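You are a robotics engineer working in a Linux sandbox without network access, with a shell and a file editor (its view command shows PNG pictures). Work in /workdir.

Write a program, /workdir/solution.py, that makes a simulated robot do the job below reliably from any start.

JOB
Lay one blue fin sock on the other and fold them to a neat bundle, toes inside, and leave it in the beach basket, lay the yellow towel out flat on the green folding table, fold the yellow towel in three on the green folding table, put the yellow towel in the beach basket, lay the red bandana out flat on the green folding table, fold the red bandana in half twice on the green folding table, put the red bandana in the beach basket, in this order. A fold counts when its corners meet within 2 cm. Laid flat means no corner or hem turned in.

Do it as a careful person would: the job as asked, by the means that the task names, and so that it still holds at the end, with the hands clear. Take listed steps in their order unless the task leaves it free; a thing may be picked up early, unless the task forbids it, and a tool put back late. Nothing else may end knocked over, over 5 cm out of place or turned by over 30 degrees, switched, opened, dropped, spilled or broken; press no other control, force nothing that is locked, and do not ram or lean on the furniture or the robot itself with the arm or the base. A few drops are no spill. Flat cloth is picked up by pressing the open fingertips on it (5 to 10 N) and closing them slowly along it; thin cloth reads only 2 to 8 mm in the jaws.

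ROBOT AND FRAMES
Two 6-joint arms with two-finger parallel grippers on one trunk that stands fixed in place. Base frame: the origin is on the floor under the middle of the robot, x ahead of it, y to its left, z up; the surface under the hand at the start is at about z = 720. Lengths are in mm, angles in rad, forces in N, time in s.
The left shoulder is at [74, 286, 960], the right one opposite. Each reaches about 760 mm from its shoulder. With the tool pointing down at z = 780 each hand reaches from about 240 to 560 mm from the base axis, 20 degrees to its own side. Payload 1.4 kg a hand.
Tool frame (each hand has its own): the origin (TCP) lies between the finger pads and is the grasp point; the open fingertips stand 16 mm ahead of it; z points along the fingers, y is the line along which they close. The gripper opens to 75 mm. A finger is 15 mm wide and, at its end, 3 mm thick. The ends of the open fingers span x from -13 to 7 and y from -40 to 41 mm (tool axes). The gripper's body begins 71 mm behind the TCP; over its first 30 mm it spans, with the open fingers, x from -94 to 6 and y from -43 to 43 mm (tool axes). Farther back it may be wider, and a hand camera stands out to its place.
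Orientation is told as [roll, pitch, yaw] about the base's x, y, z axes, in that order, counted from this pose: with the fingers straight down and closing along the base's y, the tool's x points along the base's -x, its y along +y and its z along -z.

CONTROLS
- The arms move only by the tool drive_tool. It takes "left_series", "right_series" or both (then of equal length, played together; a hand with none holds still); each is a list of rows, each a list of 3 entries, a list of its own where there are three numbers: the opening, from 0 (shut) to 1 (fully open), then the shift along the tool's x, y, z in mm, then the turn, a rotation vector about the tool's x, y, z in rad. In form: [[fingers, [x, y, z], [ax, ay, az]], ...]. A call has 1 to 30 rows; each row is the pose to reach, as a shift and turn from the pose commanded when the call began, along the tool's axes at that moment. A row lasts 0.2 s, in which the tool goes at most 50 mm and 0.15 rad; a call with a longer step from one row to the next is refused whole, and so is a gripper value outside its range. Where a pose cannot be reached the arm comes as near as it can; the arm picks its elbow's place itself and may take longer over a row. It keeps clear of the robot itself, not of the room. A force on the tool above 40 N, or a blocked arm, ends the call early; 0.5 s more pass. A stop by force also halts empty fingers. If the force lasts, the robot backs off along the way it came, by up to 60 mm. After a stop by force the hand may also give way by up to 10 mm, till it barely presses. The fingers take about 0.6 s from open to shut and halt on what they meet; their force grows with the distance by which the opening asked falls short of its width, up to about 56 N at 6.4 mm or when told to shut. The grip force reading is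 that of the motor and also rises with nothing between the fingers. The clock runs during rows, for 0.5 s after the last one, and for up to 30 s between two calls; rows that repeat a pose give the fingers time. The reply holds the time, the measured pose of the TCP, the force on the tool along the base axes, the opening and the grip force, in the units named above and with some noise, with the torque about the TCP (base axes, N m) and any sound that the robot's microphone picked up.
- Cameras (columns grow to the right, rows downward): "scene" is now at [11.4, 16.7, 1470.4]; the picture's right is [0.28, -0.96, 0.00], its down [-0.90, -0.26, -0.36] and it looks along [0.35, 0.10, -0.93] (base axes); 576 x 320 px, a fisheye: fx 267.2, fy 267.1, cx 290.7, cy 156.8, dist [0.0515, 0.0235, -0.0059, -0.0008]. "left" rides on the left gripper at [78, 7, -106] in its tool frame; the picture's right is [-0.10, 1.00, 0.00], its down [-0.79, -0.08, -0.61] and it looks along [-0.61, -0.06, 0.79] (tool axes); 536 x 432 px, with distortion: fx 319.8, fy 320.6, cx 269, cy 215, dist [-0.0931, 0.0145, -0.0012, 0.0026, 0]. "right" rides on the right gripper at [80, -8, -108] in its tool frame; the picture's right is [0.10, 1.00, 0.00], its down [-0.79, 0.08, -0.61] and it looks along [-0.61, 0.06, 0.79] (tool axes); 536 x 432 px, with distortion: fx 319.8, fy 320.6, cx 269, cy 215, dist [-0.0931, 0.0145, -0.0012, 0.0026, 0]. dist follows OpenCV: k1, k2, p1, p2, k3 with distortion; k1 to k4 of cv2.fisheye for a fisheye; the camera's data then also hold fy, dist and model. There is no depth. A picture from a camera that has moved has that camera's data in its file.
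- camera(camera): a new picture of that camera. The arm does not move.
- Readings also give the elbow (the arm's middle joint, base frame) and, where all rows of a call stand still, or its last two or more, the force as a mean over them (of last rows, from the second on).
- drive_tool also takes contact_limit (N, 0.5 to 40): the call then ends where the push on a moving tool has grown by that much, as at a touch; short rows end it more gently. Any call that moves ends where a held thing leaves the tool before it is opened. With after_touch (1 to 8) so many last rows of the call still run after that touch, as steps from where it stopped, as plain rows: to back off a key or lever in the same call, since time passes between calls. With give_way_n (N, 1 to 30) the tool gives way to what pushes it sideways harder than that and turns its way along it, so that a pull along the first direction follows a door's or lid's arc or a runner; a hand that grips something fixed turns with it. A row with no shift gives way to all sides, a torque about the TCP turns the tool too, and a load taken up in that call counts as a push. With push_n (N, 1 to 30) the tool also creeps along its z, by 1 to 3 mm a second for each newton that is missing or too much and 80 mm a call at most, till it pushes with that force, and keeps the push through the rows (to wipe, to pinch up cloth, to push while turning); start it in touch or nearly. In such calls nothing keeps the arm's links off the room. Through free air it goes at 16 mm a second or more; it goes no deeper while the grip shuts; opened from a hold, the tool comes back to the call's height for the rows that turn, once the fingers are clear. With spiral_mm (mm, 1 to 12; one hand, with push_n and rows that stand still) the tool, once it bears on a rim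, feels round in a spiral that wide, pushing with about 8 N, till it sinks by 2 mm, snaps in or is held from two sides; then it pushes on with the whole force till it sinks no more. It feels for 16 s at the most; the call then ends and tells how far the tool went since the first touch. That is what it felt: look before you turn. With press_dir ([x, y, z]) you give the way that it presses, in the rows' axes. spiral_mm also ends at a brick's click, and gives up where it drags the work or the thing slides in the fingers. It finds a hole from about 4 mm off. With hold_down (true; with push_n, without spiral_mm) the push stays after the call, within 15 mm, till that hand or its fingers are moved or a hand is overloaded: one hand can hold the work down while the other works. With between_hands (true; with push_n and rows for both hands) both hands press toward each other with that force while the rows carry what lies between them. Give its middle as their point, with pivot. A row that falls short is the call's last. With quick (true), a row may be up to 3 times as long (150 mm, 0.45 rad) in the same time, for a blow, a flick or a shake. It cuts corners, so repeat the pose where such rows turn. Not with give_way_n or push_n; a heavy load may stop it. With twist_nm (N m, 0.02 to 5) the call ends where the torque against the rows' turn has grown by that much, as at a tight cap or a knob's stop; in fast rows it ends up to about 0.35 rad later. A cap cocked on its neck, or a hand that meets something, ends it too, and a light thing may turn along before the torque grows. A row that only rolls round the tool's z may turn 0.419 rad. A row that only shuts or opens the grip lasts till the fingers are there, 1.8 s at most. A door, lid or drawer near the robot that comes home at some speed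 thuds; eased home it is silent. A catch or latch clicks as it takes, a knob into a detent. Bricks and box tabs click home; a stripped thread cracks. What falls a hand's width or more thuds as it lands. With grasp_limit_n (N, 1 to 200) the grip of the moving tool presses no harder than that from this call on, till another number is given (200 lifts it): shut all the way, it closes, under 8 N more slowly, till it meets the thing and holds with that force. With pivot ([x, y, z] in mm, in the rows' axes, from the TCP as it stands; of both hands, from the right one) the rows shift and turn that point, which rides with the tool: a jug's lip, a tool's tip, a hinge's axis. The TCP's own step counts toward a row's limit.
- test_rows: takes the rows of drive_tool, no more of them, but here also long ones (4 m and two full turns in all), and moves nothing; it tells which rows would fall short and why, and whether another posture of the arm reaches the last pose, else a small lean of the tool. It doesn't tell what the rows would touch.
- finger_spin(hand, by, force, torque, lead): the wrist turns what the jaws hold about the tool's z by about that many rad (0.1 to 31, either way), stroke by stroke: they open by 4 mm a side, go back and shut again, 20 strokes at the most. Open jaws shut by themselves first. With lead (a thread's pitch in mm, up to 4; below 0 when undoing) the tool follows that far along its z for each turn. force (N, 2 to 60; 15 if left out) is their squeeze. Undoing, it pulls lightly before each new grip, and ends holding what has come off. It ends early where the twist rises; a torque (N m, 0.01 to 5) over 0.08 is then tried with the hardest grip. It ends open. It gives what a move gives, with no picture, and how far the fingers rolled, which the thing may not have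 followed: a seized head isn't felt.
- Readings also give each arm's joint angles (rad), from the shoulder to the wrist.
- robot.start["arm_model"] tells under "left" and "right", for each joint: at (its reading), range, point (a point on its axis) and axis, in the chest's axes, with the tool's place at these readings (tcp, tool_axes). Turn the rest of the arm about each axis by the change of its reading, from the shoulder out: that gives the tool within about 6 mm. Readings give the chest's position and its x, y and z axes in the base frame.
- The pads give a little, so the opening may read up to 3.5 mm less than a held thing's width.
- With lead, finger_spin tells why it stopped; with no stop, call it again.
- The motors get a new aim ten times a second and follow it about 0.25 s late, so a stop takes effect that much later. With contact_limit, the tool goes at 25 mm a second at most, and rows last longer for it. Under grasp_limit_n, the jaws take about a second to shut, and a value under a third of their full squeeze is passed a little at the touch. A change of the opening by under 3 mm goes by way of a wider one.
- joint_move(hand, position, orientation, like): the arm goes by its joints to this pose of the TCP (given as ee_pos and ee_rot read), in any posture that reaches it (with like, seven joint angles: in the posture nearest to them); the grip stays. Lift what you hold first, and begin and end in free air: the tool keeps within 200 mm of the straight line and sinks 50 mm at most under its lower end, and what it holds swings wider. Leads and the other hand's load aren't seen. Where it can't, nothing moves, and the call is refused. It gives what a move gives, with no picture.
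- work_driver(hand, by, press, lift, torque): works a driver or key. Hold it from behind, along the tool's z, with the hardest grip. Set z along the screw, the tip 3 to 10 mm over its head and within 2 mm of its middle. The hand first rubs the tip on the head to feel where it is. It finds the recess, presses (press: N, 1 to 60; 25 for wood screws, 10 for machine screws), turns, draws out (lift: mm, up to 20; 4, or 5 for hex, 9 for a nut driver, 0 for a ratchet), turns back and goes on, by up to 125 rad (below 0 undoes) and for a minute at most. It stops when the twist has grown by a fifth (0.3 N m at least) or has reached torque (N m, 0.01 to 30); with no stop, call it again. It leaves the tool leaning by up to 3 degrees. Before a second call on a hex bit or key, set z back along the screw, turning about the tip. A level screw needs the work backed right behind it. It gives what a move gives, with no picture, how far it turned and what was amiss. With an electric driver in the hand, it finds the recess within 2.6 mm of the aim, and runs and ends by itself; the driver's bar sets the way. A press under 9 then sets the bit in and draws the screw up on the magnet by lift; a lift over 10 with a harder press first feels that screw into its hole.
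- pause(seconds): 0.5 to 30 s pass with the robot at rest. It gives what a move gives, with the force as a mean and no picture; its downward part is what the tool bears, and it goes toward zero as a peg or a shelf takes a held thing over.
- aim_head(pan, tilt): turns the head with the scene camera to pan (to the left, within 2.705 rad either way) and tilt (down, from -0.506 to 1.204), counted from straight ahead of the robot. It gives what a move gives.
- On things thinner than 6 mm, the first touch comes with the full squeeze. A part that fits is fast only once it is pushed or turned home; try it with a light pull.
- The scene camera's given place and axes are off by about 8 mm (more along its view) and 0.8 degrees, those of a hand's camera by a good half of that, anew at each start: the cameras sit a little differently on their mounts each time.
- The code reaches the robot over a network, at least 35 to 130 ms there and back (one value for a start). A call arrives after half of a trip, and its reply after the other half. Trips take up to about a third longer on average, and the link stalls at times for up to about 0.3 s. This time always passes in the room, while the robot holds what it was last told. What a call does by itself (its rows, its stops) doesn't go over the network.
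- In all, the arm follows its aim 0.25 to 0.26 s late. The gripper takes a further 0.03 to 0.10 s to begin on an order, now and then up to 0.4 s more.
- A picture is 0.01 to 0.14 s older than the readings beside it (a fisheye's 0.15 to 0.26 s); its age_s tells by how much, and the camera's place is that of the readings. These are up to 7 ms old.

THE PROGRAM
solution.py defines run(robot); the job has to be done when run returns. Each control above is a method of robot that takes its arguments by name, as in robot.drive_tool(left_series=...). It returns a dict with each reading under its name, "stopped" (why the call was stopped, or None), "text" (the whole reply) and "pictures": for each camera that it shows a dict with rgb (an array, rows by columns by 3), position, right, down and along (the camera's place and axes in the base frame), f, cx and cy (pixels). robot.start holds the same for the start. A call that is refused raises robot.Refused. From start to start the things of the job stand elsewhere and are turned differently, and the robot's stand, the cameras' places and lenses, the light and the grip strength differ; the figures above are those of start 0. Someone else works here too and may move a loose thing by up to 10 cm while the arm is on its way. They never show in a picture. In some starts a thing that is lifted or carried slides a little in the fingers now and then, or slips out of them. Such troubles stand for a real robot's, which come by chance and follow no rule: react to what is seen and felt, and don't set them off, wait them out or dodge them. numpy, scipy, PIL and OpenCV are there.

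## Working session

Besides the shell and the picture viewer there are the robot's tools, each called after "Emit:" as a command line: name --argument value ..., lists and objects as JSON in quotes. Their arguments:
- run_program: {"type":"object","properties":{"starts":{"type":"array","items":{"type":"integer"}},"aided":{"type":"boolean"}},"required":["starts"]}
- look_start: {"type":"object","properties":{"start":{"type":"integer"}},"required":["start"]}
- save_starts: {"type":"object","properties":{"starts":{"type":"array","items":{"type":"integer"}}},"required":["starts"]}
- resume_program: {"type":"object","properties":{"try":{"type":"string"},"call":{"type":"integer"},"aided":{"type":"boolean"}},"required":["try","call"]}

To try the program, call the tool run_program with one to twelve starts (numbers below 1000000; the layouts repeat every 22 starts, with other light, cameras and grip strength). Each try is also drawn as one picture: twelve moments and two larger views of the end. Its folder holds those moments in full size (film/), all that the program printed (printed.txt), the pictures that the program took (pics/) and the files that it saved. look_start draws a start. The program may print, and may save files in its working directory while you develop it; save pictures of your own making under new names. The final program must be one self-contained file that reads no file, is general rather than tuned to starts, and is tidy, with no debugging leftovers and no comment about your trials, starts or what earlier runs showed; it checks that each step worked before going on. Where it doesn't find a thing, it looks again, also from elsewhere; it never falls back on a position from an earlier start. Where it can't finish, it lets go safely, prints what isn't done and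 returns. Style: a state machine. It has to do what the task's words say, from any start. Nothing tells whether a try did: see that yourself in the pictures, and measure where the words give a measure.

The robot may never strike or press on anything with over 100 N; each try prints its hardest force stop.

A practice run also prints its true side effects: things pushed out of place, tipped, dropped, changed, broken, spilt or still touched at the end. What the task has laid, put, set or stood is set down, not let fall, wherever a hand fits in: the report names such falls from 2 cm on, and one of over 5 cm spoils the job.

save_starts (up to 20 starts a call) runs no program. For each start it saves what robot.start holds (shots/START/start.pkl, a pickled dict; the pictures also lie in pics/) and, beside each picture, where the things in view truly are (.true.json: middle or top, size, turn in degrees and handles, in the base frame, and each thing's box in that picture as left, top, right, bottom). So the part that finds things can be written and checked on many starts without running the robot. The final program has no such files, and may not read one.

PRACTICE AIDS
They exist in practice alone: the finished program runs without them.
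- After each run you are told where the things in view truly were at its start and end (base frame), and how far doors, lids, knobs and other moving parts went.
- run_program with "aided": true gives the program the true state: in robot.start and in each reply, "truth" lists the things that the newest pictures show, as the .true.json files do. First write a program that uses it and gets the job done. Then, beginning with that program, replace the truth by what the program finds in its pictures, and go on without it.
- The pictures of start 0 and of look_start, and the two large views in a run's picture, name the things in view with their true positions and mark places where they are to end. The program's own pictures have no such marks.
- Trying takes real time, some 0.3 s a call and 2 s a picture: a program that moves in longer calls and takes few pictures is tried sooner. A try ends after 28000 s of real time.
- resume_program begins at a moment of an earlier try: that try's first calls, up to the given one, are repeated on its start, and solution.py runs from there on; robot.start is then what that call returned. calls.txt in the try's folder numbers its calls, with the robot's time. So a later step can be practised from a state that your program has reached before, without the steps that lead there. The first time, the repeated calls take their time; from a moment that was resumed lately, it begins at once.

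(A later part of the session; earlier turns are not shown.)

```bash
cd /workdir && sed -n 1,300p src/i_spread.py
```

```text
# ---------------------------------------------------------------- handling cloth

HANG_HEIGHT = 620.0
# How far ahead the hands are, row by row, as they swing a hanging cloth out.
SWING = (360, 440, 570, 670, 620, 535, 460, 390)
LONG_SWING = (385, 465, 597, 700, 670, 585, 500, 420)
SWING_MIDDLE = 456.0
OVERTURN = 1.06
SMOOTH_SLIDE = 5200.0
STROKE_RUN = 85.0
WARP_LEEWAY = 5.0
# How much deeper each try of a pinch goes, and how far the hand rolls onto its outer finger for it.
PINCH_TRIES = ((0.0, 0.04), (6.0, 0.1), (10.0, 0.17), (18.0, 0.0))
LAYER_TRIES = ((3.0, 0.05), (6.0, 0.07), (12.0, 0.04), (6.0, 0.1), (12.0, 0.15))


def trailing(length, run):
    """(way gone, height) of a hand that lays a hanging cloth so that its end trails behind and does not tuck under."""
    lead = min(150.0, 0.35 * run)
    return [(0.0, length + 20), (0.3 * lead, length - 15), (lead, length - 0.5 * lead),
            ((lead + run) / 2, 0.42 * (length - 0.5 * lead)), (run - 25, 22.0), (run, 6.0)]


def upright(pose):
    """Whether there is such a pose, and the hand stands steep enough in it to press on cloth."""
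    return pose is not None and dist(lean_of(pose), 0) < 0.75


def on_far_side(left, right):
    """Whether the cloth lies on the robot's side of these two spots."""
    return (left.inward + right.inward) @ perp(unit(left.point - right.point)) > 0.5


def rumpling(cells, flow, first, second):
    """How much two hands at these places push and shear, rather than pull, a cloth whose cells are to go these ways."""
    offsets = cells - np.array([first, second])[:, None]
    ahead, aside = (offsets * flow).sum(-1), (offsets * perp(flow)).sum(-1)
    load = abs(aside.mean(1)).max() / (dist(first, second) + 1)
    return (0.5 + load) * (np.clip(ahead, 0, None)**2 + 0.4 * aside**2).min(0).mean()


class Handler:
    """Finds, takes and carries one kind of cloth."""

    def __init__(self, bench, fabric):
        self.bench, self.rig, self.fabric = bench, bench.rig, fabric
        self.chart = None

    def find(self):
        """The patches of this cloth on the table, largest first, from a view that shows them whole if any does."""
        bench, views = self.bench, []
        for wide, pan in ((False, 0.0), (True, 0.0), (True, 0.5), (True, -0.5)):
            bench.park(wide=wide)
            chart = bench.overview(pan)
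            patches = chart.patches(self.fabric.colour, 3000, bench.on_table(chart))
            views.append((min((patch.real.mean() for patch in patches), default=-1.0), patches))
            if views[-1][0] > 0.97:
                break
        patches = max(views, key=lambda view: view[0])[1]
        if not patches:
            raise Setback(f"the {self.fabric.name} is not in view")
        self.chart = patches[0].chart
        return patches

    def handiest(self, grips):
        if not grips:
            raise Setback(f"the {self.fabric.name} lies out of reach")
        return min(grips, key=lambda grip: grip.cost)

    def closer(self, hand, spot):
        """The spot as the hand's own camera sees it."""
        chart = self.bench.close_look(hand, spot.point)
        point = spot.sighted(chart.patches(self.fabric.colour, 600, self.bench.off_weave(chart)))
        if point is None:
            raise Setback(f"the {self.fabric.name} is not where it was seen")
        note("closer", hand, spot.point, point - spot.point, level=2)  # dbg
        show("close", chart, [], [point], self.fabric.colour)  # dbg
        return spot.shifted(point - spot.point)

    def left_behind(self, hand):
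        """Whether a layer of cloth, with its white border, shows beyond the corner that this hand has lifted."""
        view, arm = self.rig.look_from_hand(hand), self.rig.arms[hand]
        below = view.on_plane(view.pixels(arm.tip()), TABLE_Z)[0]
        chart = Chart(view, below - 110, below + 110, 1.0)
        cloth, beyond = chart.mask(self.fabric.colour), (chart.grid - below) @ unit(np.cross(arm.frame()[1][:, 0], arm.tip() - view.origin)[:2])
        beyond *= -np.sign(beyond[cloth].sum())
        border = (chart.mask("white") & ~grown(chart.mask("green"), 4) & (chart.image[..., 1] > 0.75 * chart.image[..., 0])
                  & (dist(chart.grid, below) > 25))
        note("  behind", hand, (beyond[cloth] > 27).sum(), (beyond[border] > 10).sum(), np.sort(dist(own(self.fabric.colour), arm.tip()))[:2].round())  # dbg
        return (beyond[cloth] > 27).sum() >= 20 and (beyond[border] > 10).sum() >= 15

    def take(self, grips, steady=0.0, layered=False, dip=0.0, pad=0.0):
        """Pinches the spots and lifts them a little; tells how far inside each spot the cloth is held.

        With steady, the inner finger keeps still, so that the rest of the cloth stays in place, and no thin hold will do.
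        With layered, the pinch is repeated until it has the lowest layer too.
        The pad is how much thicker than one layer all that lies under the fingers is.
        """
        bench, rig = self.bench, self.rig
        Spot.balked += grips.values()
        bench.travel({hand: altered(grip.pose, height=HOVER + pad, gap=70) for hand, grip in grips.items()})
        spots, bites = {hand: grip.spot for hand, grip in grips.items()}, {}
        for deeper, roll in LAYER_TRIES if layered else PINCH_TRIES:
            spots = {hand: self.closer(hand, spot) for hand, spot in spots.items()}
            poses = {hand: spot.pose(grips[hand].pose, deeper, dip + roll) for hand, spot in spots.items()}
            if steady or deeper:
                poses = {hand: bench.clear_of_plate(hand, pose) for hand, pose in poses.items()}
            halves = {hand: pose[GAP] / 2 * spots[hand].closing(pose) for hand, pose in poses.items()}
            bites.update({hand: (spot.depth + deeper) * spot.inward for hand, spot in spots.items()})
            bench.pinch(poses, self.fabric.thickness + pad, {hand: steady * half for hand, half in halves.items()},
                        min(spot.SQUEEZE for spot in spots.values()))
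            w0 = {h: rig.arms[h].width for h in spots}  # dbg
            lifted = {hand: altered(pose, pose[:2] + (steady + 0.3 * layered) * halves[hand], 45 if layered else 14 + pad, gap=0)
                      for hand, pose in poses.items()}
            try:
                rig.move(lifted, speed=110)
            except Setback:
                rig.move(lifted, speed=110)
            note("PINCH", self.fabric.name, deeper, roll, [(poses[h][:2].round(), round(wrap(heading(perp(grips[h].spot.inward)) - poses[h][YAW], math.pi), 2), round(poses[h][TILT], 2), w0[h], rig.arms[h].width, nearest(self.fabric.colour, rig.arms[h].tip())) for h in spots])  # dbg
            partial = [hand for hand in spots if layered and rig.arms[hand].holds() and self.left_behind(hand)]
            if partial:
                shots(rig, partial)  # dbg
                rig.move({hand: altered(lifted[hand], poses[hand][:2] + halves[hand], 9 + self.fabric.thickness)
                          for hand in partial}, speed=110)
                bench.smooth_out({hand: -spots[hand].inward for hand in partial})
            spots = {hand: spot for hand, spot in spots.items() if not rig.arms[hand].holds() or steady and rig.arms[hand].width < EMPTIED}
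            if not spots:
                Spot.balked.clear()
                return bites
            rig.move({hand: altered(poses[hand], height=HOVER + pad, gap=70) for hand in spots})
        raise Setback(f"the pinch missed the {self.fabric.name}")

    def stroke(self, ends, way, rests, level):
        """Strokes the cloth this way up to the first of these ends that is in reach, and tells whether one is.

        The other hand holds the cloth, which lies so high, at one of the rests.
        """
        for end, hand, slant in itertools.product(ends, sorted(HANDS, key=lambda hand: -SIDE[hand] * way[1]), (0.0, -0.6, 0.6)):
            other, bearing = OTHER[hand], outward(hand, end)
            yaw = bearing + wrap(heading(perp(way)) + slant - bearing, math.pi)
            path = [poise(hand, end - run * way, level / 2, yaw) for run in (STROKE_RUN, 0.0)]
            if not all(map(upright, path)):
                continue
            balls = np.array([pose_balls(hand, pose) for pose in path])
            leans = (0.0, 0.0), 0.4 * way, (0.0, 0.4 * SIDE[hand]), (0.0, 0.7 * SIDE[hand])
            for place, lean, twist in itertools.product(rests, leans, (0.0, -0.9, 0.9)):
                rest = poise(other, place, level / 2, outward(other, place) + twist, lean)
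                if upright(rest) and balls_gap(balls, pose_balls(other, rest)[None]).min() > ARMS_APART + 12:
                    note("stroke", hand, end.round(), way, dist(end, ends[0]), place.round())  # dbg
                    self.bench.stroke(hand, [altered(pose, gap=2) for pose in path], altered(rest, gap=40), level)
                    return True
        return False

    def flatten(self, corner, level):
        """Strokes a corner out toward its tip, and tells whether the hands reach it."""
        return self.stroke([corner.point + depth * corner.inward for depth in (-10, 0, 10, 20)], -corner.inward,
                           [corner.point + depth * corner.inward for depth in (210, 235, 185)], level)

    def check_held(self, hands):
        if not all(self.rig.arms[hand].holds() for hand in hands):
            raise Setback(f"the {self.fabric.name} slipped out of the fingers")

    def hanging_length(self, hands):
        """How far the cloth reaches down from the hands."""
        x, y, z = np.mean([self.rig.arms[hand].tip() for hand in hands], axis=0)
        view = self.rig.look_from_head()
        ys, zs = np.meshgrid(y + np.arange(-260, 260, 4.0), np.arange(z, TABLE_Z, -4.0))
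        where = view.pixels(np.stack([np.full_like(ys, x), ys, zs], -1)).astype(np.float32)
        cloth = shrunk(coloured(cv2.remap(view.image, where, None, cv2.INTER_LINEAR), self.fabric.colour), 1)
        parts = pieces(grown(cloth, 4), 300)
        if not parts:
            raise Setback(f"the {self.fabric.name} does not hang from the hands")
        return z - zs[parts[0] & cloth].min() + 4


class SheetHandler(Handler):
    """Lays out the towel or the bandana, and slides it about on the table."""

    def __init__(self, bench, fabric):
        super().__init__(bench, fabric)
        self.released, self.known, self.shunned, self.presented, self.stroked = [], [], [], [], set()
        self.diagonal, self.opened = False, False
        self.slides, self.leeway = 0, 2.0
        self.way = direction(0.0)
        self.chance = np.random.default_rng(0)

    def look(self):
        sheet = Sheet(self.find()[0], self.fabric)
        show(self.fabric.name, sheet.patch.chart, [], [sheet.patch.outline[sheet.hems > 0.5][::4] + 8 * sheet.patch.normals[sheet.hems > 0.5][::4], [c.point for c, f in sheet.corners if f > 0.5]], self.fabric.colour)  # dbg
        return sheet

    def both(self, steps, **pace):
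        """Takes both hands through a list of wishes."""
        self.rig.move(clear_path(steps, {hand: self.rig.pose(hand) for hand in HANDS}), **pace)

    def trail(self, grip, worth):
        """Hangs the cloth from one hand and draws it out across the table, so that a corner comes last."""
        rig, hand, middle = self.rig, grip.hand, self.bench.middle
        self.take({hand: grip})
        held = rig.pose(hand)
        rig.move({hand: [altered(held, height=HOVER), poise(hand, [max(held[X], 300), held[Y]], 260, held[YAW]),
                         poise(hand, (480, middle), HANG_HEIGHT)]})
        length = min(self.hanging_length([hand]), math.hypot(*self.fabric.sides) - 15)
        start, end = np.array([500, middle - 210 * SIDE[hand]]), np.array([330, middle + 250 * SIDE[hand]])
        note("length", length, lowest(self.fabric.colour, rig), level=2)  # dbg
        path = [poise(hand, start + along * unit(end - start), height)
                for along, height in trailing(length, dist(start, end))]
        rig.move({hand: path[:4]}, speed=380, turn_rate=1.6, quick=True)
        rig.move({hand: path[4:]}, speed=170)
        self.bench.release([hand])
        self.remember([(end, worth)], diagonal=False)
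        self.known.append((end + length * unit(start - end), 0.7))

    def remember(self, places, diagonal):
        """Notes where the hands let go, what those holds were worth, and whether they were opposite corners."""
        self.released, self.diagonal = [place for place, _ in places], diagonal
        self.known = [(place, 1.7 if diagonal else worth) for place, worth in places]
        self.shunned, self.presented, self.stroked, self.slides = [], [], set(), 0

    def laying_finish(self, left, right):
        """Where two hands hold the cloth up abreast, and by how much they turn for that.

        An open cloth is not taken by its far side if it is too long to be laid outward.
        """
        swing = wrap(math.pi / 2 - heading(left.point - right.point))
        lengthwise = dist(left.point, right.point) < 0.7 * self.fabric.sides[1]
        if abs(swing) > 1.2 or self.opened and lengthwise and on_far_side(left, right):
            return []
        return [(self.aloft() + [0, SIDE[hand] * dist(left.point, right.point) / 2],
                 swing + wrap(-heading(spot.inward) - swing, math.pi)) for hand, spot in zip(HANDS, (left, right))]

    def aloft(self):
        return np.array([450.0, self.bench.middle])

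    def abreast(self, grips, x, height, span):
        """The wishes of two hands that hold the cloth up square to the robot."""
        return {hand: (np.array([x, self.bench.middle + SIDE[hand] * span / 2]), height,
                       grip.pose[YAW] + grip.turn,
                       np.array([max(0.0, height - 40) / 430, -SIDE[hand] * np.clip((340 - span) / 300, 0, 0.5)]))
                for hand, grip in grips.items()}

    def plan_hoist(self, grips):
        left, right = (grips[hand].pose[:2] for hand in HANDS)
        centre, span, swing = (left + right) / 2, dist(left, right), wrap(math.pi / 2 - heading(left - right))
        steps = [{hand: (centre + share * (self.aloft() - centre) + turned(grip.pose[:2] - centre, share * swing) * (1 - 20 / span),
                         height, grip.pose[YAW] + share * grip.turn, (1 - share) * lean_of(grip.pose))
                  for hand, grip in grips.items()}
                 for share, height in ((0.0, HOVER), (0.12, 150), (0.3, 270), (0.55, 370), (0.8, 460), (1.0, 530))]
        steps[-1] = self.abreast(grips, self.aloft()[0], 530, span - 20)
        hoist = clear_path(steps, {hand: grip.pose for hand, grip in grips.items()})
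        clear_path([self.abreast(grips, x, height, span - 20) for x, height in ((670, 450), (460, 220), (self.bench.near + 40, 8))],
                   {hand: hoist[hand][-1] for hand in HANDS})
        return hoist

    def tauten(self, grips):
        """Draws the hands apart till the cloth holds them back, and tells how far apart they then are."""
        rig = self.rig
        span = dist(*(rig.pose(hand)[:2] for hand in HANDS))
        for asked in np.arange(span + 20, 1.06 * math.hypot(*self.fabric.sides), 18):
            self.both([self.abreast(grips, self.aloft()[0], 530, asked)])
            self.check_held(HANDS)
            span = dist(*(arm.tip() for arm in rig.arms.values()))
            if asked - span > 13:
                break
        return span

    def swing_out(self, grips, span, length, away):
        """Swings the hanging cloth out and draws it back, so that its hem lands trailing; with away, the other way round."""
        def at(x, height, slack=12.0):
            return self.abreast(grips, max(2 * SWING_MIDDLE - x, 266) if away else x, height, span - slack)

        end, high = np.clip(640 - length, self.bench.near + 62, 310), min(length + 40, 540)
        start, *xs = LONG_SWING if length > 440 else SWING
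        self.both([at(440, max(0.75 * high, self.rig.pose("left")[Z] - TABLE_Z - 20)), at(start, high)],
                  speed=330, turn_rate=1.0, quick=True)
        marks = zip(xs, [high] * 3 + list(np.linspace(high - 25, max(0.2 * length, length - 270), 4)))
        self.rig.sweep(clear_path([at(*mark) for mark in marks], {hand: self.rig.pose(hand) for hand in HANDS}))
        self.both([at(end + 45, 25, 3.0), at(end, 8.0, 3.0)], speed=160)
        self.check_held(HANDS)

    def spread(self, grips, hoist, worths):
        """Hangs the cloth taut between both hands and lays it out, again if its loose corners do not land free and far off.

        A hem that was taken on the far side is laid down there again, since it would else land turned over.
        """
        rig, bench = self.rig, self.bench
        self.take(grips)
        rig.move(hoist, turn_rate=0.7)
        span = self.tauten(grips)
        length, tries, stretched = self.hanging_length(HANDS), 1, 0.0
        note("taut", span, [(rig.arms[h].width, nearest(self.fabric.colour, rig.arms[h].tip())) for h in HANDS], "length", length, lowest(self.fabric.colour, rig), "flip", [int(g.spot.inward @ perp(grips["right"].spot.point - grips["left"].spot.point) < 0) for g in grips.values()], [round(rig.pose(h)[YAW], 1) for h in HANDS])  # dbg
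        for held, hanging in (self.fabric.sides, self.fabric.sides[::-1]):
            if 0.8 * held < span < 1.04 * held and length > 0.8 * hanging:
                length, tries, stretched = min(length, hanging - 10), 3, hanging - 60
        away = tries > 1 and length < 440 and on_far_side(grips["left"].spot, grips["right"].spot)
        for attempt in range(tries):
            self.swing_out(grips, span, length, away)
            if attempt + 1 < tries:
                chart = bench.overview()
                sheets = [Sheet(patch, self.fabric) for patch in chart.patches(self.fabric.colour, 3000, bench.on_table(chart))]
```

```bash
cd /workdir && sed -n 300,520p src/i_spread.py
```

```text
                sheets = [Sheet(patch, self.fabric) for patch in chart.patches(self.fabric.colour, 3000, bench.on_table(chart))]
                note("  lay", stretched, [(round(f, 2), round(c.point[0] - rig.pose("left")[X])) for c, f in sheets[0].corners]); show("held", chart, [], [], self.fabric.colour)  # dbg
                if any(sheet.landed_free(rig.pose("left")[X], stretched - 15 * attempt) for sheet in sheets):
                    break
        self.remember([(rig.pose(hand)[:2], worths[grip.spot]) for hand, grip in grips.items()],
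                      span > 0.92 * math.hypot(*self.fabric.sides))
        across = {hand: perp(direction(rig.pose(hand)[YAW])) for hand in HANDS}
        bench.smooth_out({hand: way * np.sign(way @ [1 if away else -1, SIDE[hand]]) for hand, way in across.items()}, sweep=30)

    def room_from_others(self):
        """How far each cell of the last chart lies from the other sheet."""
        other = self.chart.mask("red" if self.fabric is TOWEL else "yellow") & self.bench.on_table(self.chart)
        return self.chart.depth(~grown(shrunk(other, 4), 4))

    def rated_holds(self, sheet):
        """The sheet's holds, their worth amended by what the last handling showed."""
        room = self.room_from_others()
        holds = [hold for hold in sheet.holds() if self.bench.basket.inside(hold.point) < -45 and self.chart.at(room, hold.point) > 45]
        points = [hold for hold in holds if hold.spot.pointed]
        for place, worth in self.known:
            hold = min(points, key=lambda hold: dist(hold.point, place), default=None)
            if hold and dist(hold.point, place) < 90:
                hold.worth = max(hold.worth, 0.6 * worth)
        for hold in holds:
            hold.worth *= 0.4**sum(dist(hold.point, place) < 45 for place in self.shunned)
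        return holds

    def ranked_pairs(self, sheet, holds):
        pairs = []
        for pair in itertools.combinations(holds, 2):
            again = sum(any(dist(hold.point, place) < 65 for place in self.released) for hold in pair)
            novelty = (0.1, 1.0, 0.1) if self.diagonal else (1.0, 1.0, 0.4)
            kept = all(any(dist(hold.point, place) < 65 for place in self.presented) for hold in pair)
            pairs.append((sheet.promise(*pair) * self.chance.uniform(0.85, 1.15) * novelty[again] * (1 + 0.6 * kept), pair))
        least = 0.04 if self.released else 0.5
        return sorted((pair for pair in pairs if pair[0] > least), key=lambda pair: -pair[0])[:40]

    def plan_spread(self, first, second):
        for grips in itertools.islice(two_hand_grips(first, second, self.laying_finish), 3):
            try:
                return grips, self.plan_hoist(grips)
            except Setback:
                continue
        return None

    def improve(self, sheet):
        """Picks the cloth up by its most promising holds and lays it out anew, or first turns them to the hands."""
        holds = self.rated_holds(sheet)
        pairs = self.ranked_pairs(sheet, holds)
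        options = [(promise, pair, False) for promise, pair in pairs]
        if self.slides < 5 and sheet.openness() > 0.4:
            options += [(0.55 * promise, pair, True) for promise, pair in pairs[:4]]
        for promise, pair, slid in sorted(options, key=lambda option: -option[0]):
            spots = [hold.spot for hold in pair]
            if slid and self.present(sheet.patch, spots):
                return
            plan = None if slid else self.plan_spread(*spots)
            if plan:
                note("pair", promise, pairs[0][0], [round(float(h.worth), 2) for h in pair], [np.r_[g.pose[:2].round(), g.pose[3:5], g.turn] for g in plan[0].values()])  # dbg
                self.shunned += [hold.point for hold in pair]
                self.spread(*plan, {hold.spot: hold.worth for hold in pair})
                return
        for hold in sorted(holds, key=lambda hold: -hold.worth):
            grip = one_hand_grip(hold.spot)
            if grip:
                note("single", hold.worth, grip.hand, grip.pose[[0, 1, 3, 4]])  # dbg
                self.shunned.append(hold.point)
                self.trail(grip, hold.worth)
                return
        raise Setback(f"the {self.fabric.name} lies out of reach")

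    def touch_up(self, quad):
        """Strokes the slackest side out toward one of its ends; tells whether there was an end left to try."""
        side = quad.excess(self.fabric.sides[::-1]).argmin()
        choices = set(itertools.permutations((side, (side + 1) % 4))) - self.stroked
        for choice in sorted(choices, key=lambda choice: -quad.points[choice[0], 0]):
            self.stroked.add(choice)
            end, rest = (quad.corners[i].point + 55 * quad.corners[i].inward for i in choice)
            steps = np.outer((0, 25, 50, 75), unit(end - rest))
            if self.stroke(end - steps, unit(end - rest), rest + steps, self.fabric.thickness):
                return True
        return False

    def lay_out(self):
        """Touches the cloth up if it only has a wrinkle, else lays it anew, or finds it flat."""
        sheet = self.look()
        self.opened = sheet.openness() > 0.7
        if sheet.openness() > 0.8:
            quad, (warp, nick) = sheet.quad(), sheet.flaws()
            second, worst = np.sort(-quad.excess(self.fabric.sides[::-1]))[2:]
            if 14 < worst < 45 and second < 22 and nick < self.leeway + 4 and len(self.stroked) < 2 and self.touch_up(quad):
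                return AGAIN
            if warp < WARP_LEEWAY and nick <= self.leeway:
                self.way, self.slides = quad.way, 0
                return DONE
            self.leeway += max(0.7, 4 - self.leeway / 2) * (warp < WARP_LEEWAY)
        self.improve(sheet)
        return AGAIN

    def make_room(self, lane):
        """Moves the heap of this cloth a step further out of the working space and off this lane into the basket."""
        bench, heap = self.bench, self.find()[0]
        space, entry = Rect((480.0, bench.middle), 0.0, (800.0, 540.0)), bench.by_basket(lane, -170)

        def clearance(points):
            return np.minimum(-space.inside(points), off_line(points, np.array([entry[0], bench.middle]), entry) - 130)

        if (clearance(heap.cells()) < 0).mean() < 0.04 + 0.2 * bool(self.shunned):
            self.shunned = []
            return DONE
        places = self.chart.grid[::8, ::8].reshape(-1, 2)
        places = places[places[:, 0] > bench.near + 55]
        free = np.minimum.reduce([self.chart.at(self.room_from_others(), places), bench.table.inside(places), -bench.basket.inside(places)])
        places = places[free > 90]
        room = (np.minimum(clearance(places), 130) + 0.3 * np.minimum(-space.inside(places), 170)
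                + 0.2 * free[free > 90] - 0.05 * dist(places, heap.centre))
        reached = {hand: (abs(dist(places, ARM_BASE[hand]) - 410) < 180) & (places @ [1, SIDE[hand] / 4] > 275) for hand in HANDS}
        aim = places[np.argmax(np.where(reached["left"] | reached["right"], room, -math.inf))]
        inner = self.chart.grid[self.chart.depth(heap.mask) > 20][::23]
        for hand in sorted(HANDS, key=lambda hand: dist(places[reached[hand]], aim).min(initial=math.inf)):
            grips = (one_hand_grip(Bulk(point, (1, 0), math.pi), [hand]) for point in inner[np.argsort(dist(inner, heap.centre))])
            grip = next((grip for grip in grips if grip), None)
            if grip:
                own, room = places[reached[hand]], room[reached[hand]]
                end = own[dist(own, aim).argmin()]
                self.shift_heap(grip, own[np.argmax(room - 3 * abs(dist(own, end) - 90))], end)
                self.shunned = [end]
                return AGAIN
        raise Setback(f"the {self.fabric.name} lies out of reach")

    def shift_heap(self, grip, start, end, pad=8.0):
        """Lifts the cloth and lowers it into a heap that reaches from start to end."""
        hand = grip.hand
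        note("shift", hand, grip.pose[:2], start, end)  # dbg
        self.take({hand: grip}, pad=pad)
        held = self.rig.pose(hand)
        marks = [(held[:2], 120), (0.7 * held[:2] + 0.3 * start, 400), (start, 480), (start, 260), (end, 110), (end, 35)]
        self.rig.move({hand: [poise(hand, place, height, outward(hand, place) + held[YAW] - outward(hand, held))
                              for place, height in marks]})
        self.bench.release([hand], gap=45)

    # -- sliding

    def present(self, patch, spots):
        """Slides the cloth toward where both hands can take these two spots, if there is such a place."""
        first, second = (spot.point for spot in spots)
        abreast = wrap(math.pi / 2 - heading(first - second), math.pi)
        for turn in (abreast, abreast - math.copysign(math.pi, abreast)):
            ring, between = (turned(points - patch.centre, turn) for points in (patch.outline, (first + second) / 2))
            nearest_x = np.clip(600 - np.ptp(ring[:, 0]), self.bench.near + 50, 290)
            goal = np.array([nearest_x - ring[:, 0].min(), self.bench.middle - between[1]])
            if ((abs(turn) > 0.2 or dist(goal, patch.centre) > 25)
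                    and self.plan_spread(*(spot.carried(patch.centre, goal, turn) for spot in spots))):
                self.slides, self.presented = self.slides + 1, [first, second]
                self.slide(patch, goal, np.clip(turn, -1.6, 1.6))
                return True
        return False

    def course(self, patch, goal, turn):
        """The places and turns of the cloth's centre on its way to the goal, giving the basket a berth."""
        marks, aside = [(patch.centre, 0.0)], unit(self.bench.by_basket(0, 1) - self.bench.basket.centre)
        for done in np.linspace(0, 1, 9)[1:]:
            place = patch.centre + done * (goal - patch.centre)
            overlap = self.bench.basket.inside(place + turned(patch.outline - patch.centre, done * turn)).max()
            marks.append((place - max(0.0, overlap + 15) * aside, done * turn))
        return marks

    def plan_slide(self, patch, course):
        """The least rumpling with which two hands can press on the cloth and take it along, and their paths, if any."""
        chart, (goal, turn) = patch.chart, course[-1]
        cells, inner = (chart.grid[mask] - patch.centre for mask in (patch.mask, chart.depth(patch.mask) > 40))
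        if not len(inner):
            return math.inf, None
        rays = [direction(angle) for angle in np.arange(0, 2 * math.pi, math.pi / 8)]
        arms = np.unique([share * inner[np.argmax(inner @ ray - narrow * abs(inner @ perp(ray)))] // 8 * 8 + 4
                          for ray in rays for share, narrow in ((1.0, 0.0), (1.0, 3.0), (0.7, 3.0))], axis=0)
        options = []
        for hand in HANDS:
            paths = [(arm, [poise(hand, place + turned(arm, angle), self.fabric.thickness / 2, angle - turn / 2)
                            for place, angle in course]) for arm in arms]
            options.append([(arm, path, np.array([pose_balls(hand, pose) for pose in path])) for arm, path in paths
                            if all(map(upright, path))])
        flow = unit(turned(goal - patch.centre, -turn / 4) + turn * perp(cells[::37]))
        rated = [(rumpling(cells[::37], flow, left[0], right[0]), left, right) for left, right in itertools.product(*options)]
        for rumple, left, right in sorted(rated, key=lambda option: option[0]):
            if balls_gap(left[2], right[2]).min() > ARMS_APART + 8 * self.rig.clashes:
                return rumple, {hand: [altered(pose, gap=55) for pose in option[1]] for hand, option in zip(HANDS, (left, right))}
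        return math.inf, None

    def slide(self, patch, goal, turn):
        """Slides the lying cloth under the fingertips toward the goal, as far as it goes smoothly in one stroke."""
        best = (math.inf, None, None)
        for shift, twist, toll in ((1.0, 1.0, 1.0), (1.0, 0.55, 1.15), (0.5, 0.55, 1.25), (0.5, 0.3, 1.6), (1.0, 0.0, 4.0)):
            if best[0] > SMOOTH_SLIDE * toll:
                course = self.course(patch, patch.centre + shift * (goal - patch.centre), OVERTURN * twist * turn)
                rumple, paths = self.plan_slide(patch, course)
                note("  rumple", shift, twist, rumple, level=2)  # dbg
                best = min(best, (toll * max(rumple, SMOOTH_SLIDE), course, paths), key=lambda option: option[0])
        _, course, paths = best
        if not paths:
            raise Setback(f"the {self.fabric.name} cannot be slid from where it lies")
        goal, turn = course[-1][0], course[-1][1] / OVERTURN
        note("slide", patch.centre, goal, turn, round(best[0]), [np.r_[p[0][:2], p[-1][:2]].round() for p in paths.values()])  # dbg
        self.bench.slide(paths, self.fabric.thickness)
        self.rig.clashes = 0

        def moved(place):
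            return goal + turned(place - patch.centre, turn)

        for places in self.released, self.shunned, self.presented:
            places[:] = map(moved, places)
        self.known = [(moved(place), worth) for place, worth in self.known]
        self.way, self.stroked = turned(self.way, turn), set()
```

```bash
cd /workdir && cat src/k_fold.py
```

```text
# ---------------------------------------------------------------- folding towel and bandana

# The way of a hand through a fold: share of the stroke, of the arc's height, of the hand's turn and of its extra tilt.
FLIP = ((0.04, 0.17, 0.0, 0.3), (0.14, 0.57, 0.05, 0.8), (0.3, 1.0, 0.3, 1.0), (0.45, 1.0, 0.55, 1.0),
        (0.6, 1.0, 0.8, 1.0), (0.8, 0.62, 1.0, 0.7), (0.93, 0.2, 1.0, 0.3), (1.0, 0.0, 1.0, 0.0))
FLIP_TILT = 0.5
# A fold in half goes higher, so that the upper layer is not dragged over the lower one.
HIGH_FLIP = ((0.04, 0.12, 0.0, 0.3), (0.14, 0.38, 0.05, 0.8), (0.3, 0.73, 0.3, 1.0), (0.48, 1.0, 0.6, 1.0),
             (0.68, 0.97, 0.88, 0.88), (0.875, 0.5, 1.0, 0.47), (0.96, 0.19, 1.0, 0.17), (1.0, 0.0, 1.0, 0.0))
# The way of a hand that draws a folded cloth up to the basket and across it: aside from its middle, height and lean.
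DRAW_UP = ((-275, 22, 0.0), (-212, 97, 0.4))
DRAW_IN = ((-120, 97, 0.4), (40, 85, 0.4), (133, 62, 0.4), (121, 46, 0.2), (107, 22, 0.0))


class Fold:
    """A fold in half: a cloth's two back corners are turned over onto the two front ones."""

    def __init__(self, quad, level):
        self.level, self.targets, self.front = level, {}, quad.corners[1:3]
        for held, other in (quad.corners[:2], quad.corners[:1:-1]):
            along, back = sorted(other.sides, key=lambda side: abs(side @ quad.way))
            self.targets[held] = other.point, along, -back

    def path(self, grips, starts, bites):
        """The path on which the hands, holding so far inside their corners, turn them over onto the targets."""
        steps = [{} for _ in HIGH_FLIP]
        for hand, grip in grips.items():
            start, (point, along, way) = starts[hand], self.targets[grip.spot]
            across, back = sorted(grip.spot.sides, key=lambda side: side @ way)
            end = point + (bites[hand] @ across) * along - (bites[hand] @ back - 4) * way
            turn = wrap(heading(way) + heading(back) - heading(grip.spot.inward) - heading(grip.spot.closing(start)))
            for wishes, (gone, up, swung, nod) in zip(steps, HIGH_FLIP):
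                yaw = start[YAW] + swung * turn
                wishes[hand] = (start[:2] + gone * (end - start[:2]) + 8 * math.sin(math.pi * swung) * along,
                                max(self.level + 7 + 143 * up, (1 - 2 * gone) * (start[Z] - TABLE_Z)), yaw,
                                (start[TILT] + 0.4 * nod) * direction(yaw))
        return clear_path(steps, starts), steps

    def plan(self):
        """The least strained grips, each hand leaning toward the other, and their strain; no grips if none will do."""
        pairs, best = [], (math.inf, None)
        for spots in itertools.permutations(self.targets):
            pairs += itertools.product(*([Grip(hand, spot, pose, cost - 0.5 * abs(pose[TILT]) + abs(pose[TILT] - FLIP_TILT))
                                          for cost, pose in spot.options(hand, (FLIP_TILT,))
                                          if direction(pose[YAW]) @ self.targets[spot][1] > 0]
                                         for hand, spot in zip(HANDS, spots)))
        for pair in sorted(pairs, key=lambda pair: pair[0].cost + pair[1].cost)[:5]:
            grips = dict(zip(HANDS, pair))
            try:
                path, steps = self.path(grips, {hand: grip.pose for hand, grip in grips.items()},
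                                        {hand: grip.spot.depth * grip.spot.inward for hand, grip in grips.items()})
            except Setback:
                continue
            strain = max(max(abs(pose[YAW] - wishes[hand][2]), 0.6 * dist(lean_of(pose), wishes[hand][3]))
                         for hand in HANDS for pose, wishes in zip(path[hand], steps))
            if strain < best[0] - 0.1 and balls_gap(pair[0].balls, pair[1].balls).min() > ARMS_APART:
                best = strain, grips
        return best

    def make(self, handler, grips):
        rig = handler.rig
        bites = handler.take(grips, 1.0, self.level > handler.fabric.thickness)
        rig.move(self.path(grips, {hand: rig.pose(hand) for hand in HANDS}, bites)[0], 130, 0.8)
        note("arrived", [(rig.arms[h].width, (rig.arms[h].tip() - rig.pose(h)[:3]).round(), rig.pose(h)[3:6]) for h in HANDS], level=2)  # dbg
        handler.check_held(HANDS)
        shots(rig)  # dbg
        handler.bench.smooth_out({hand: unit(self.targets[grip.spot][2] - self.targets[grip.spot][1]) for hand, grip in grips.items()})
        shots(rig); note("FOLDED", true_local("red", self.front[0].point, self.targets[grips["left"].spot][2]))  # dbg
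        for corner in self.front:
            handler.flatten(corner, 2 * self.level)
            shots(rig, [min(HANDS, key=lambda h: dist(rig.pose(h)[:2], corner.point))])  # dbg


class Pleat:
    """A fold in three: the cloth is lifted a third of the way from its back hem, and that line is laid on the front hem."""

    RIDGE = 8.0

    def __init__(self, quad, level):
        self.level, self.way, self.targets = 3 * level, quad.way, {}
        for back, front in (quad.corners[:2], quad.corners[:1:-1]):
            across = min(back.sides, key=lambda side: abs(side @ quad.way))
            self.targets[Flank(back.point + 0.34 * (front.point - back.point), quad.way, across)] = front

    def landing(self, spot, corner):
        return corner.point + (spot.INSET - 5) * spot.across - self.RIDGE * self.way

    def path(self, grips, starts):
        """The path on which the hands carry the line to a little before the hem."""
        steps = [{} for _ in FLIP]
        for hand, grip in grips.items():
            start, end = starts[hand], self.landing(grip.spot, self.targets[grip.spot]) - 15 * self.way
            for wishes, (gone, up, swung, _) in zip(steps, FLIP):
                yaw = start[YAW] + swung * wrap(heading(grip.spot.across) - start[YAW])
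                wishes[hand] = (start[:2] + gone * (end - start[:2]), self.level + 8 + 98 * up, yaw, FLIP_TILT * direction(yaw))
        return clear_path(steps, starts)

    def plan(self):
        """The least strained grips and their strain; no grips if none will do."""
        grips, strain = {}, 0.0
        for hand, (spot, corner) in zip(HANDS, sorted(self.targets.items(), key=lambda target: -target[0].point[1])):
            yaw = heading(spot.across)
            poses = [pose for _, pose in spot.options(hand, (FLIP_TILT,)) if abs(wrap(pose[YAW] - yaw)) < 1]
            end = poise(hand, self.landing(spot, corner), self.level, yaw, FLIP_TILT * spot.across)
            if not poses or end is None:
                return math.inf, None
            grips[hand] = Grip(hand, spot, poses[0], 0.0)
            strain = max(strain, abs(wrap(poses[0][YAW] - yaw)), 2 * dist(lean_of(end), FLIP_TILT * spot.across))
        return strain, grips

    def make(self, handler, grips):
        rig = handler.rig
        handler.take(grips, 1.0)
        rig.move(self.path(grips, {hand: rig.pose(hand) for hand in HANDS}), 130, 0.8)
        ends = {}
        for hand, grip in grips.items():
            pose, corner = rig.pose(hand), handler.closer(hand, self.targets[grip.spot])
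            place = self.landing(grip.spot, corner) + pose[:2] - rig.arms[hand].tip()[:2]
            ends[hand] = place, self.level, pose[YAW], lean_of(pose)
        handler.both([ends], speed=80)
        handler.check_held(HANDS)
        shots(rig)  # dbg
        handler.bench.smooth_out({hand: self.way for hand in HANDS}, sweep=15)


class Folder(SheetHandler):
    """Folds the towel or the bandana and puts it away."""

    def __init__(self, bench, fabric, manner, lane, lining):
        """The manner is Fold or Pleat. The cloth is drawn into the basket so far ahead of its middle, onto a lining so thick."""
        super().__init__(bench, fabric)
        self.manner, self.lane, self.lining = manner, lane, lining
        self.just_tried, self.carried_off, self.set_down = False, False, False

    def lead(self, quad):
        """The spot by which the folded cloth is drawn."""
        raise NotImplementedError

    def take_lead(self, grip):
        """Pinches that spot, and tells whether all layers are held."""
        raise NotImplementedError

    def untidy_corner(self, quad):
        """The corner of the folded cloth at which its layers are seen not to meet, if there is one."""
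        return None

    def tidy(self, corner, level):
        """Strokes along one of a corner's sides toward it; tells whether there was a side left to try."""
        for index, side in enumerate(sorted(corner.sides, key=lambda side: abs(side[0]))):
            if index not in self.stroked:
                self.stroked.add(index)
                ends = [corner.point + 30 * corner.inward - run * side for run in (25, 10, 0)]
                rests = [corner.point + depth * corner.inward + (185 - 0.7 * depth) * side for depth in (50, 110, 170, 230)]
                if self.stroke(ends, -side, rests, level):
                    return True
        return False

    def size_before(self, index):
        """The cloth's size along and across the way of this fold, before it is made."""
        return (self.fabric.creases[index - 1].size if index else self.fabric.sides)[::-1]

    def fold(self, index):
        """Slides the cloth to where the hands can make this fold, makes it, or finds it made."""
        crease, sheet, bench = self.fabric.creases[index], self.look(), self.bench
        patch, way = sheet.patch, turned(self.way, -SIDE[bench.basket_hand] * crease.turn)
        level = crease.layers * self.fabric.thickness + crease.layers - 1
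        quads = [Quad(patch, hint, self.fabric.bite + 10 * (crease.layers - 1)) for hint in (way, perp(way))]
        quad = quads[0]; note("QUAD", index, patch.centre.round(), heading(quad.way), quad.sides.round(), quad.nicks().round(), quad.dent(), true_local(self.fabric.colour, quad.points[1], quad.way))  # dbg
        if quads[0].matches(crease):
            corner = self.untidy_corner(quads[0]) if crease is self.fabric.creases[-1] else None
            if corner is None:
                self.way, self.slides, self.just_tried = quads[0].way, 0, False
                return DONE
            if self.tidy(corner, 2 * level):
                return AGAIN
        quad = next((quad for quad in quads if abs(quad.excess(self.size_before(index))).max() < 28), None)
        turn = quad and wrap(crease.toward - heading(quad.way))
        if quad is None or index == 0 and abs(turn) < 0.3 and max(np.subtract(sheet.flaws(), (WARP_LEEWAY, self.leeway))) > 2:
            self.remember([], diagonal=False)
            self.just_tried = False
            return UNDONE
        fold = self.manner(quad, level)
        goal = np.array([min(crease.x, 465) if abs(turn) > 0.6 else crease.x, bench.midway(quad.sides[1] / 2 + 33)])
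        strain, grips = fold.plan() if abs(turn) < 0.3 and not self.just_tried else (math.inf, None)
        self.just_tried = strain < (1.0 if abs(turn) < 0.1 and dist(goal, patch.centre) < 25 else 0.6)
        if self.just_tried:
            note("fold", index, strain)  # dbg
            fold.make(self, grips)
            self.way, self.stroked = turned(quad.way, SIDE[bench.basket_hand] * crease.turn), set()
        else:
            self.slide(patch, goal + 10 * unit(goal - patch.centre), turn)
        return AGAIN

    def fetch_back(self, patch):
        """Takes the cloth out of the basket and lays it on the table."""
        bench = self.bench
        inner = patch.chart.grid[patch.chart.depth(patch.mask) > 25]
        grip = one_hand_grip(Bulk(inner[np.argmax(bench.basket.inside(inner))], (1, 0), math.pi, gap=50.0), [bench.basket_hand])
        if grip is None:
            raise Setback(f"the {self.fabric.name} lies out of reach")
        self.shift_heap(grip, np.array([520.0, bench.middle]), np.array([380.0, bench.middle]), self.lining + 12)

    def stow(self):
        """Lays the folded cloth in the basket, or finds it lying there; takes it out again if it fell in or came undone."""
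        bench, size = self.bench, self.fabric.creases[-1].size
        patches = bench.look_into_basket(self.fabric.colour, self.lane) if self.carried_off else []
        share = (bench.basket.inside(patches[0].cells()) > -15).mean() if patches else 0.0
        if patches: show("in" + self.fabric.name, patches[0].chart, [bench.basket.corners(), patches[0].outline], [], self.fabric.colour); note("IN", share, patches[0].area / math.prod(size), Quad(patches[0], direction(0)).sides.round(), true_local(self.fabric.colour, bench.basket.centre, bench.basket.axes[0]))  # dbg
        if self.set_down and share > 0.85 and 0.7 < patches[0].area / math.prod(size) < 1.45:
            return DONE
        if share > 0.5:
            self.fetch_back(patches[0])
        self.carried_off = self.set_down = False
        quad = Quad(self.look().patch, self.way, 45.0)
        if abs(quad.excess(size)).max() > 35:
            self.remember([], diagonal=False)
            return UNDONE
        note("READY", quad.patch.centre, heading(quad.way), quad.sides.round(), true_local(self.fabric.colour, quad.points[1], quad.way))  # dbg
        if not self.line_up(quad.patch, self.lead(quad)):
            self.draw_in(self.lead(quad))
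        return AGAIN

    def line_up(self, patch, lead):
        """Slides the cloth before its lane, with the lead toward the basket; tells whether that was needed and possible."""
        bench = self.bench
        entry, bearing = bench.by_basket(self.lane, -100), heading(-lead.inward)
        goal = np.array([np.clip(entry[0], bench.near + self.fabric.creases[-1].size[0] - 55, 520), bench.midway(215)])
        turn = wrap(heading(entry - goal) - bearing)
        if abs(turn) < 0.22 and abs(wrap(heading(entry - patch.centre) - heading(entry - goal))) < 0.15 or self.slides > (abs(turn) > 0.4):
            return False
        self.slides += 1
        if not self.plan_slide(patch, self.course(patch, (goal + patch.centre) / 2, 0.55 * OVERTURN * turn))[1]:
            return False
        self.slide(patch, goal + 15 * unit(goal - patch.centre), turn)
        return True

    def draw_in(self, lead):
        """Pinches the lead and draws the cloth over the rim, since it would fall open if it hung."""
        bench, rig, hand = self.bench, self.rig, self.bench.basket_hand
        square = wrap(bench.basket.angle - SIDE[hand] * math.pi / 2 - heading(lead.inward))
        end_bearing = outward(hand, bench.by_basket(self.lane, DRAW_IN[-1][0])) - square
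        if not self.take_lead(self.handiest([Grip(hand, lead, pose, cost + max(0.0, abs(pose[YAW] - end_bearing) - 1.5))
                                             for cost, pose in lead.options(hand)])):
            return
        held = rig.pose(hand)
        self.carried_off = True

        def poses(marks, lining=0.0):
            return [bench.over_rim(hand, poise(hand, bench.by_basket(self.lane, aside - lining), min(height + lining, 97),
                                               held[YAW] + square, (0.0, SIDE[hand] * lean))) for aside, height, lean in marks]

        start = (held[:2] - bench.basket.centre) @ bench.basket.axes[1] * SIDE[hand]
        approach = [mark for mark in DRAW_UP if mark[0] > start + 30]
        rig.move({hand: [altered(held, height=max(held[Z] - TABLE_Z, 22 if approach else 80))] + poses(approach)}, speed=100)
        self.check_held([hand])
        bench.track_basket()
        note("stow", square, held[:4], [p[[0, 1, 2, 3]].round(1) for p in poses(DRAW_IN)[-3:]], lean_of(poses(DRAW_IN)[-1]))  # dbg
        rig.move({hand: poses(DRAW_IN, self.lining)}, speed=100)
        self.check_held([hand])
        shots(rig, [hand]); note("DRAWN", true_local(self.fabric.colour, bench.basket.centre, bench.basket.axes[0]))  # dbg
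        across = perp(direction(rig.pose(hand)[YAW]))
        bench.smooth_out({hand: across * np.sign(across[1] * SIDE[hand])}, sweep=0)
        self.set_down = True


class TowelHandler(Folder):
    """The folded towel is drawn by the middle of one end."""

    # What the jaws read at most unless they have bunched the layers up.
    BUNCHED = 11.9

    def __init__(self, bench):
        super().__init__(bench, TOWEL, Pleat, -75.0, 0.0)
        self.regrips = 0

    def lead(self, quad):
        first, second = min(quad.points.reshape(2, 2, 2), key=lambda end: dist(end.mean(0), self.bench.basket.centre))
        return Spot((first + second) / 2, perp(second - first), 45.0, 0.1, gap=60.0 + 4 * self.regrips)

    def take_lead(self, grip):
        rig, hand = self.rig, grip.hand
        self.take({hand: grip}, 1.0, dip=(0.16, 0.2, 0.24, 0.12)[self.regrips])
        held = rig.pose(hand)
        rig.move({hand: altered(held, held[:2] + 10 * grip.spot.inward, HOVER)}, speed=110)
        chart = self.bench.close_look(hand, grip.spot.point)
        bared = chart.at(chart.mask("green"), grip.spot.point + 5 * grip.spot.inward + np.outer(range(-50, 51), perp(grip.spot.inward)))
        note("LAYERS", rig.arms[hand].width, bared.mean(), [p.round() for p in own("yellow") - rig.arms[hand].tip() if dist(p, 0) < 200])  # dbg
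        if bared.mean() > 0.5 and (rig.arms[hand].width < self.BUNCHED or self.regrips >= 2) or self.regrips == 3:
            self.regrips = 0
            return True
        self.regrips += 1
        rig.move({hand: held}, speed=110)
        self.bench.smooth_out({hand: -grip.spot.inward}, sweep=30)
        return False


class BandanaHandler(Folder):
    """The folded bandana is drawn by the corner where its creases meet."""

    def __init__(self, bench):
        super().__init__(bench, BANDANA, Fold, -40.0, 15.0)

    def untidy_corner(self, quad):
        border = border_line(quad.patch)
        corner = min(quad.corners, key=lambda corner: dist(border, corner.point).sum())
        depth, along = np.sort((border - corner.point) @ corner.sides.T).T
        near = depth[along < 70]
        note("BORDER", len(near), np.percentile(near, [5, 50, 95]) if len(near) else 0, (depth > 50).sum())  # dbg
        return None if len(near) > 40 and np.ptp(np.percentile(near, [5, 95])) < 19.5 and (depth > 50).sum() < 30 else corner

    def lead(self, quad):
        return quad.corners[0 if self.bench.basket_hand == "left" else 3]

    def take_lead(self, grip):
        self.take({grip.hand: grip}, 0.5, dip=0.04)
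        return True
```

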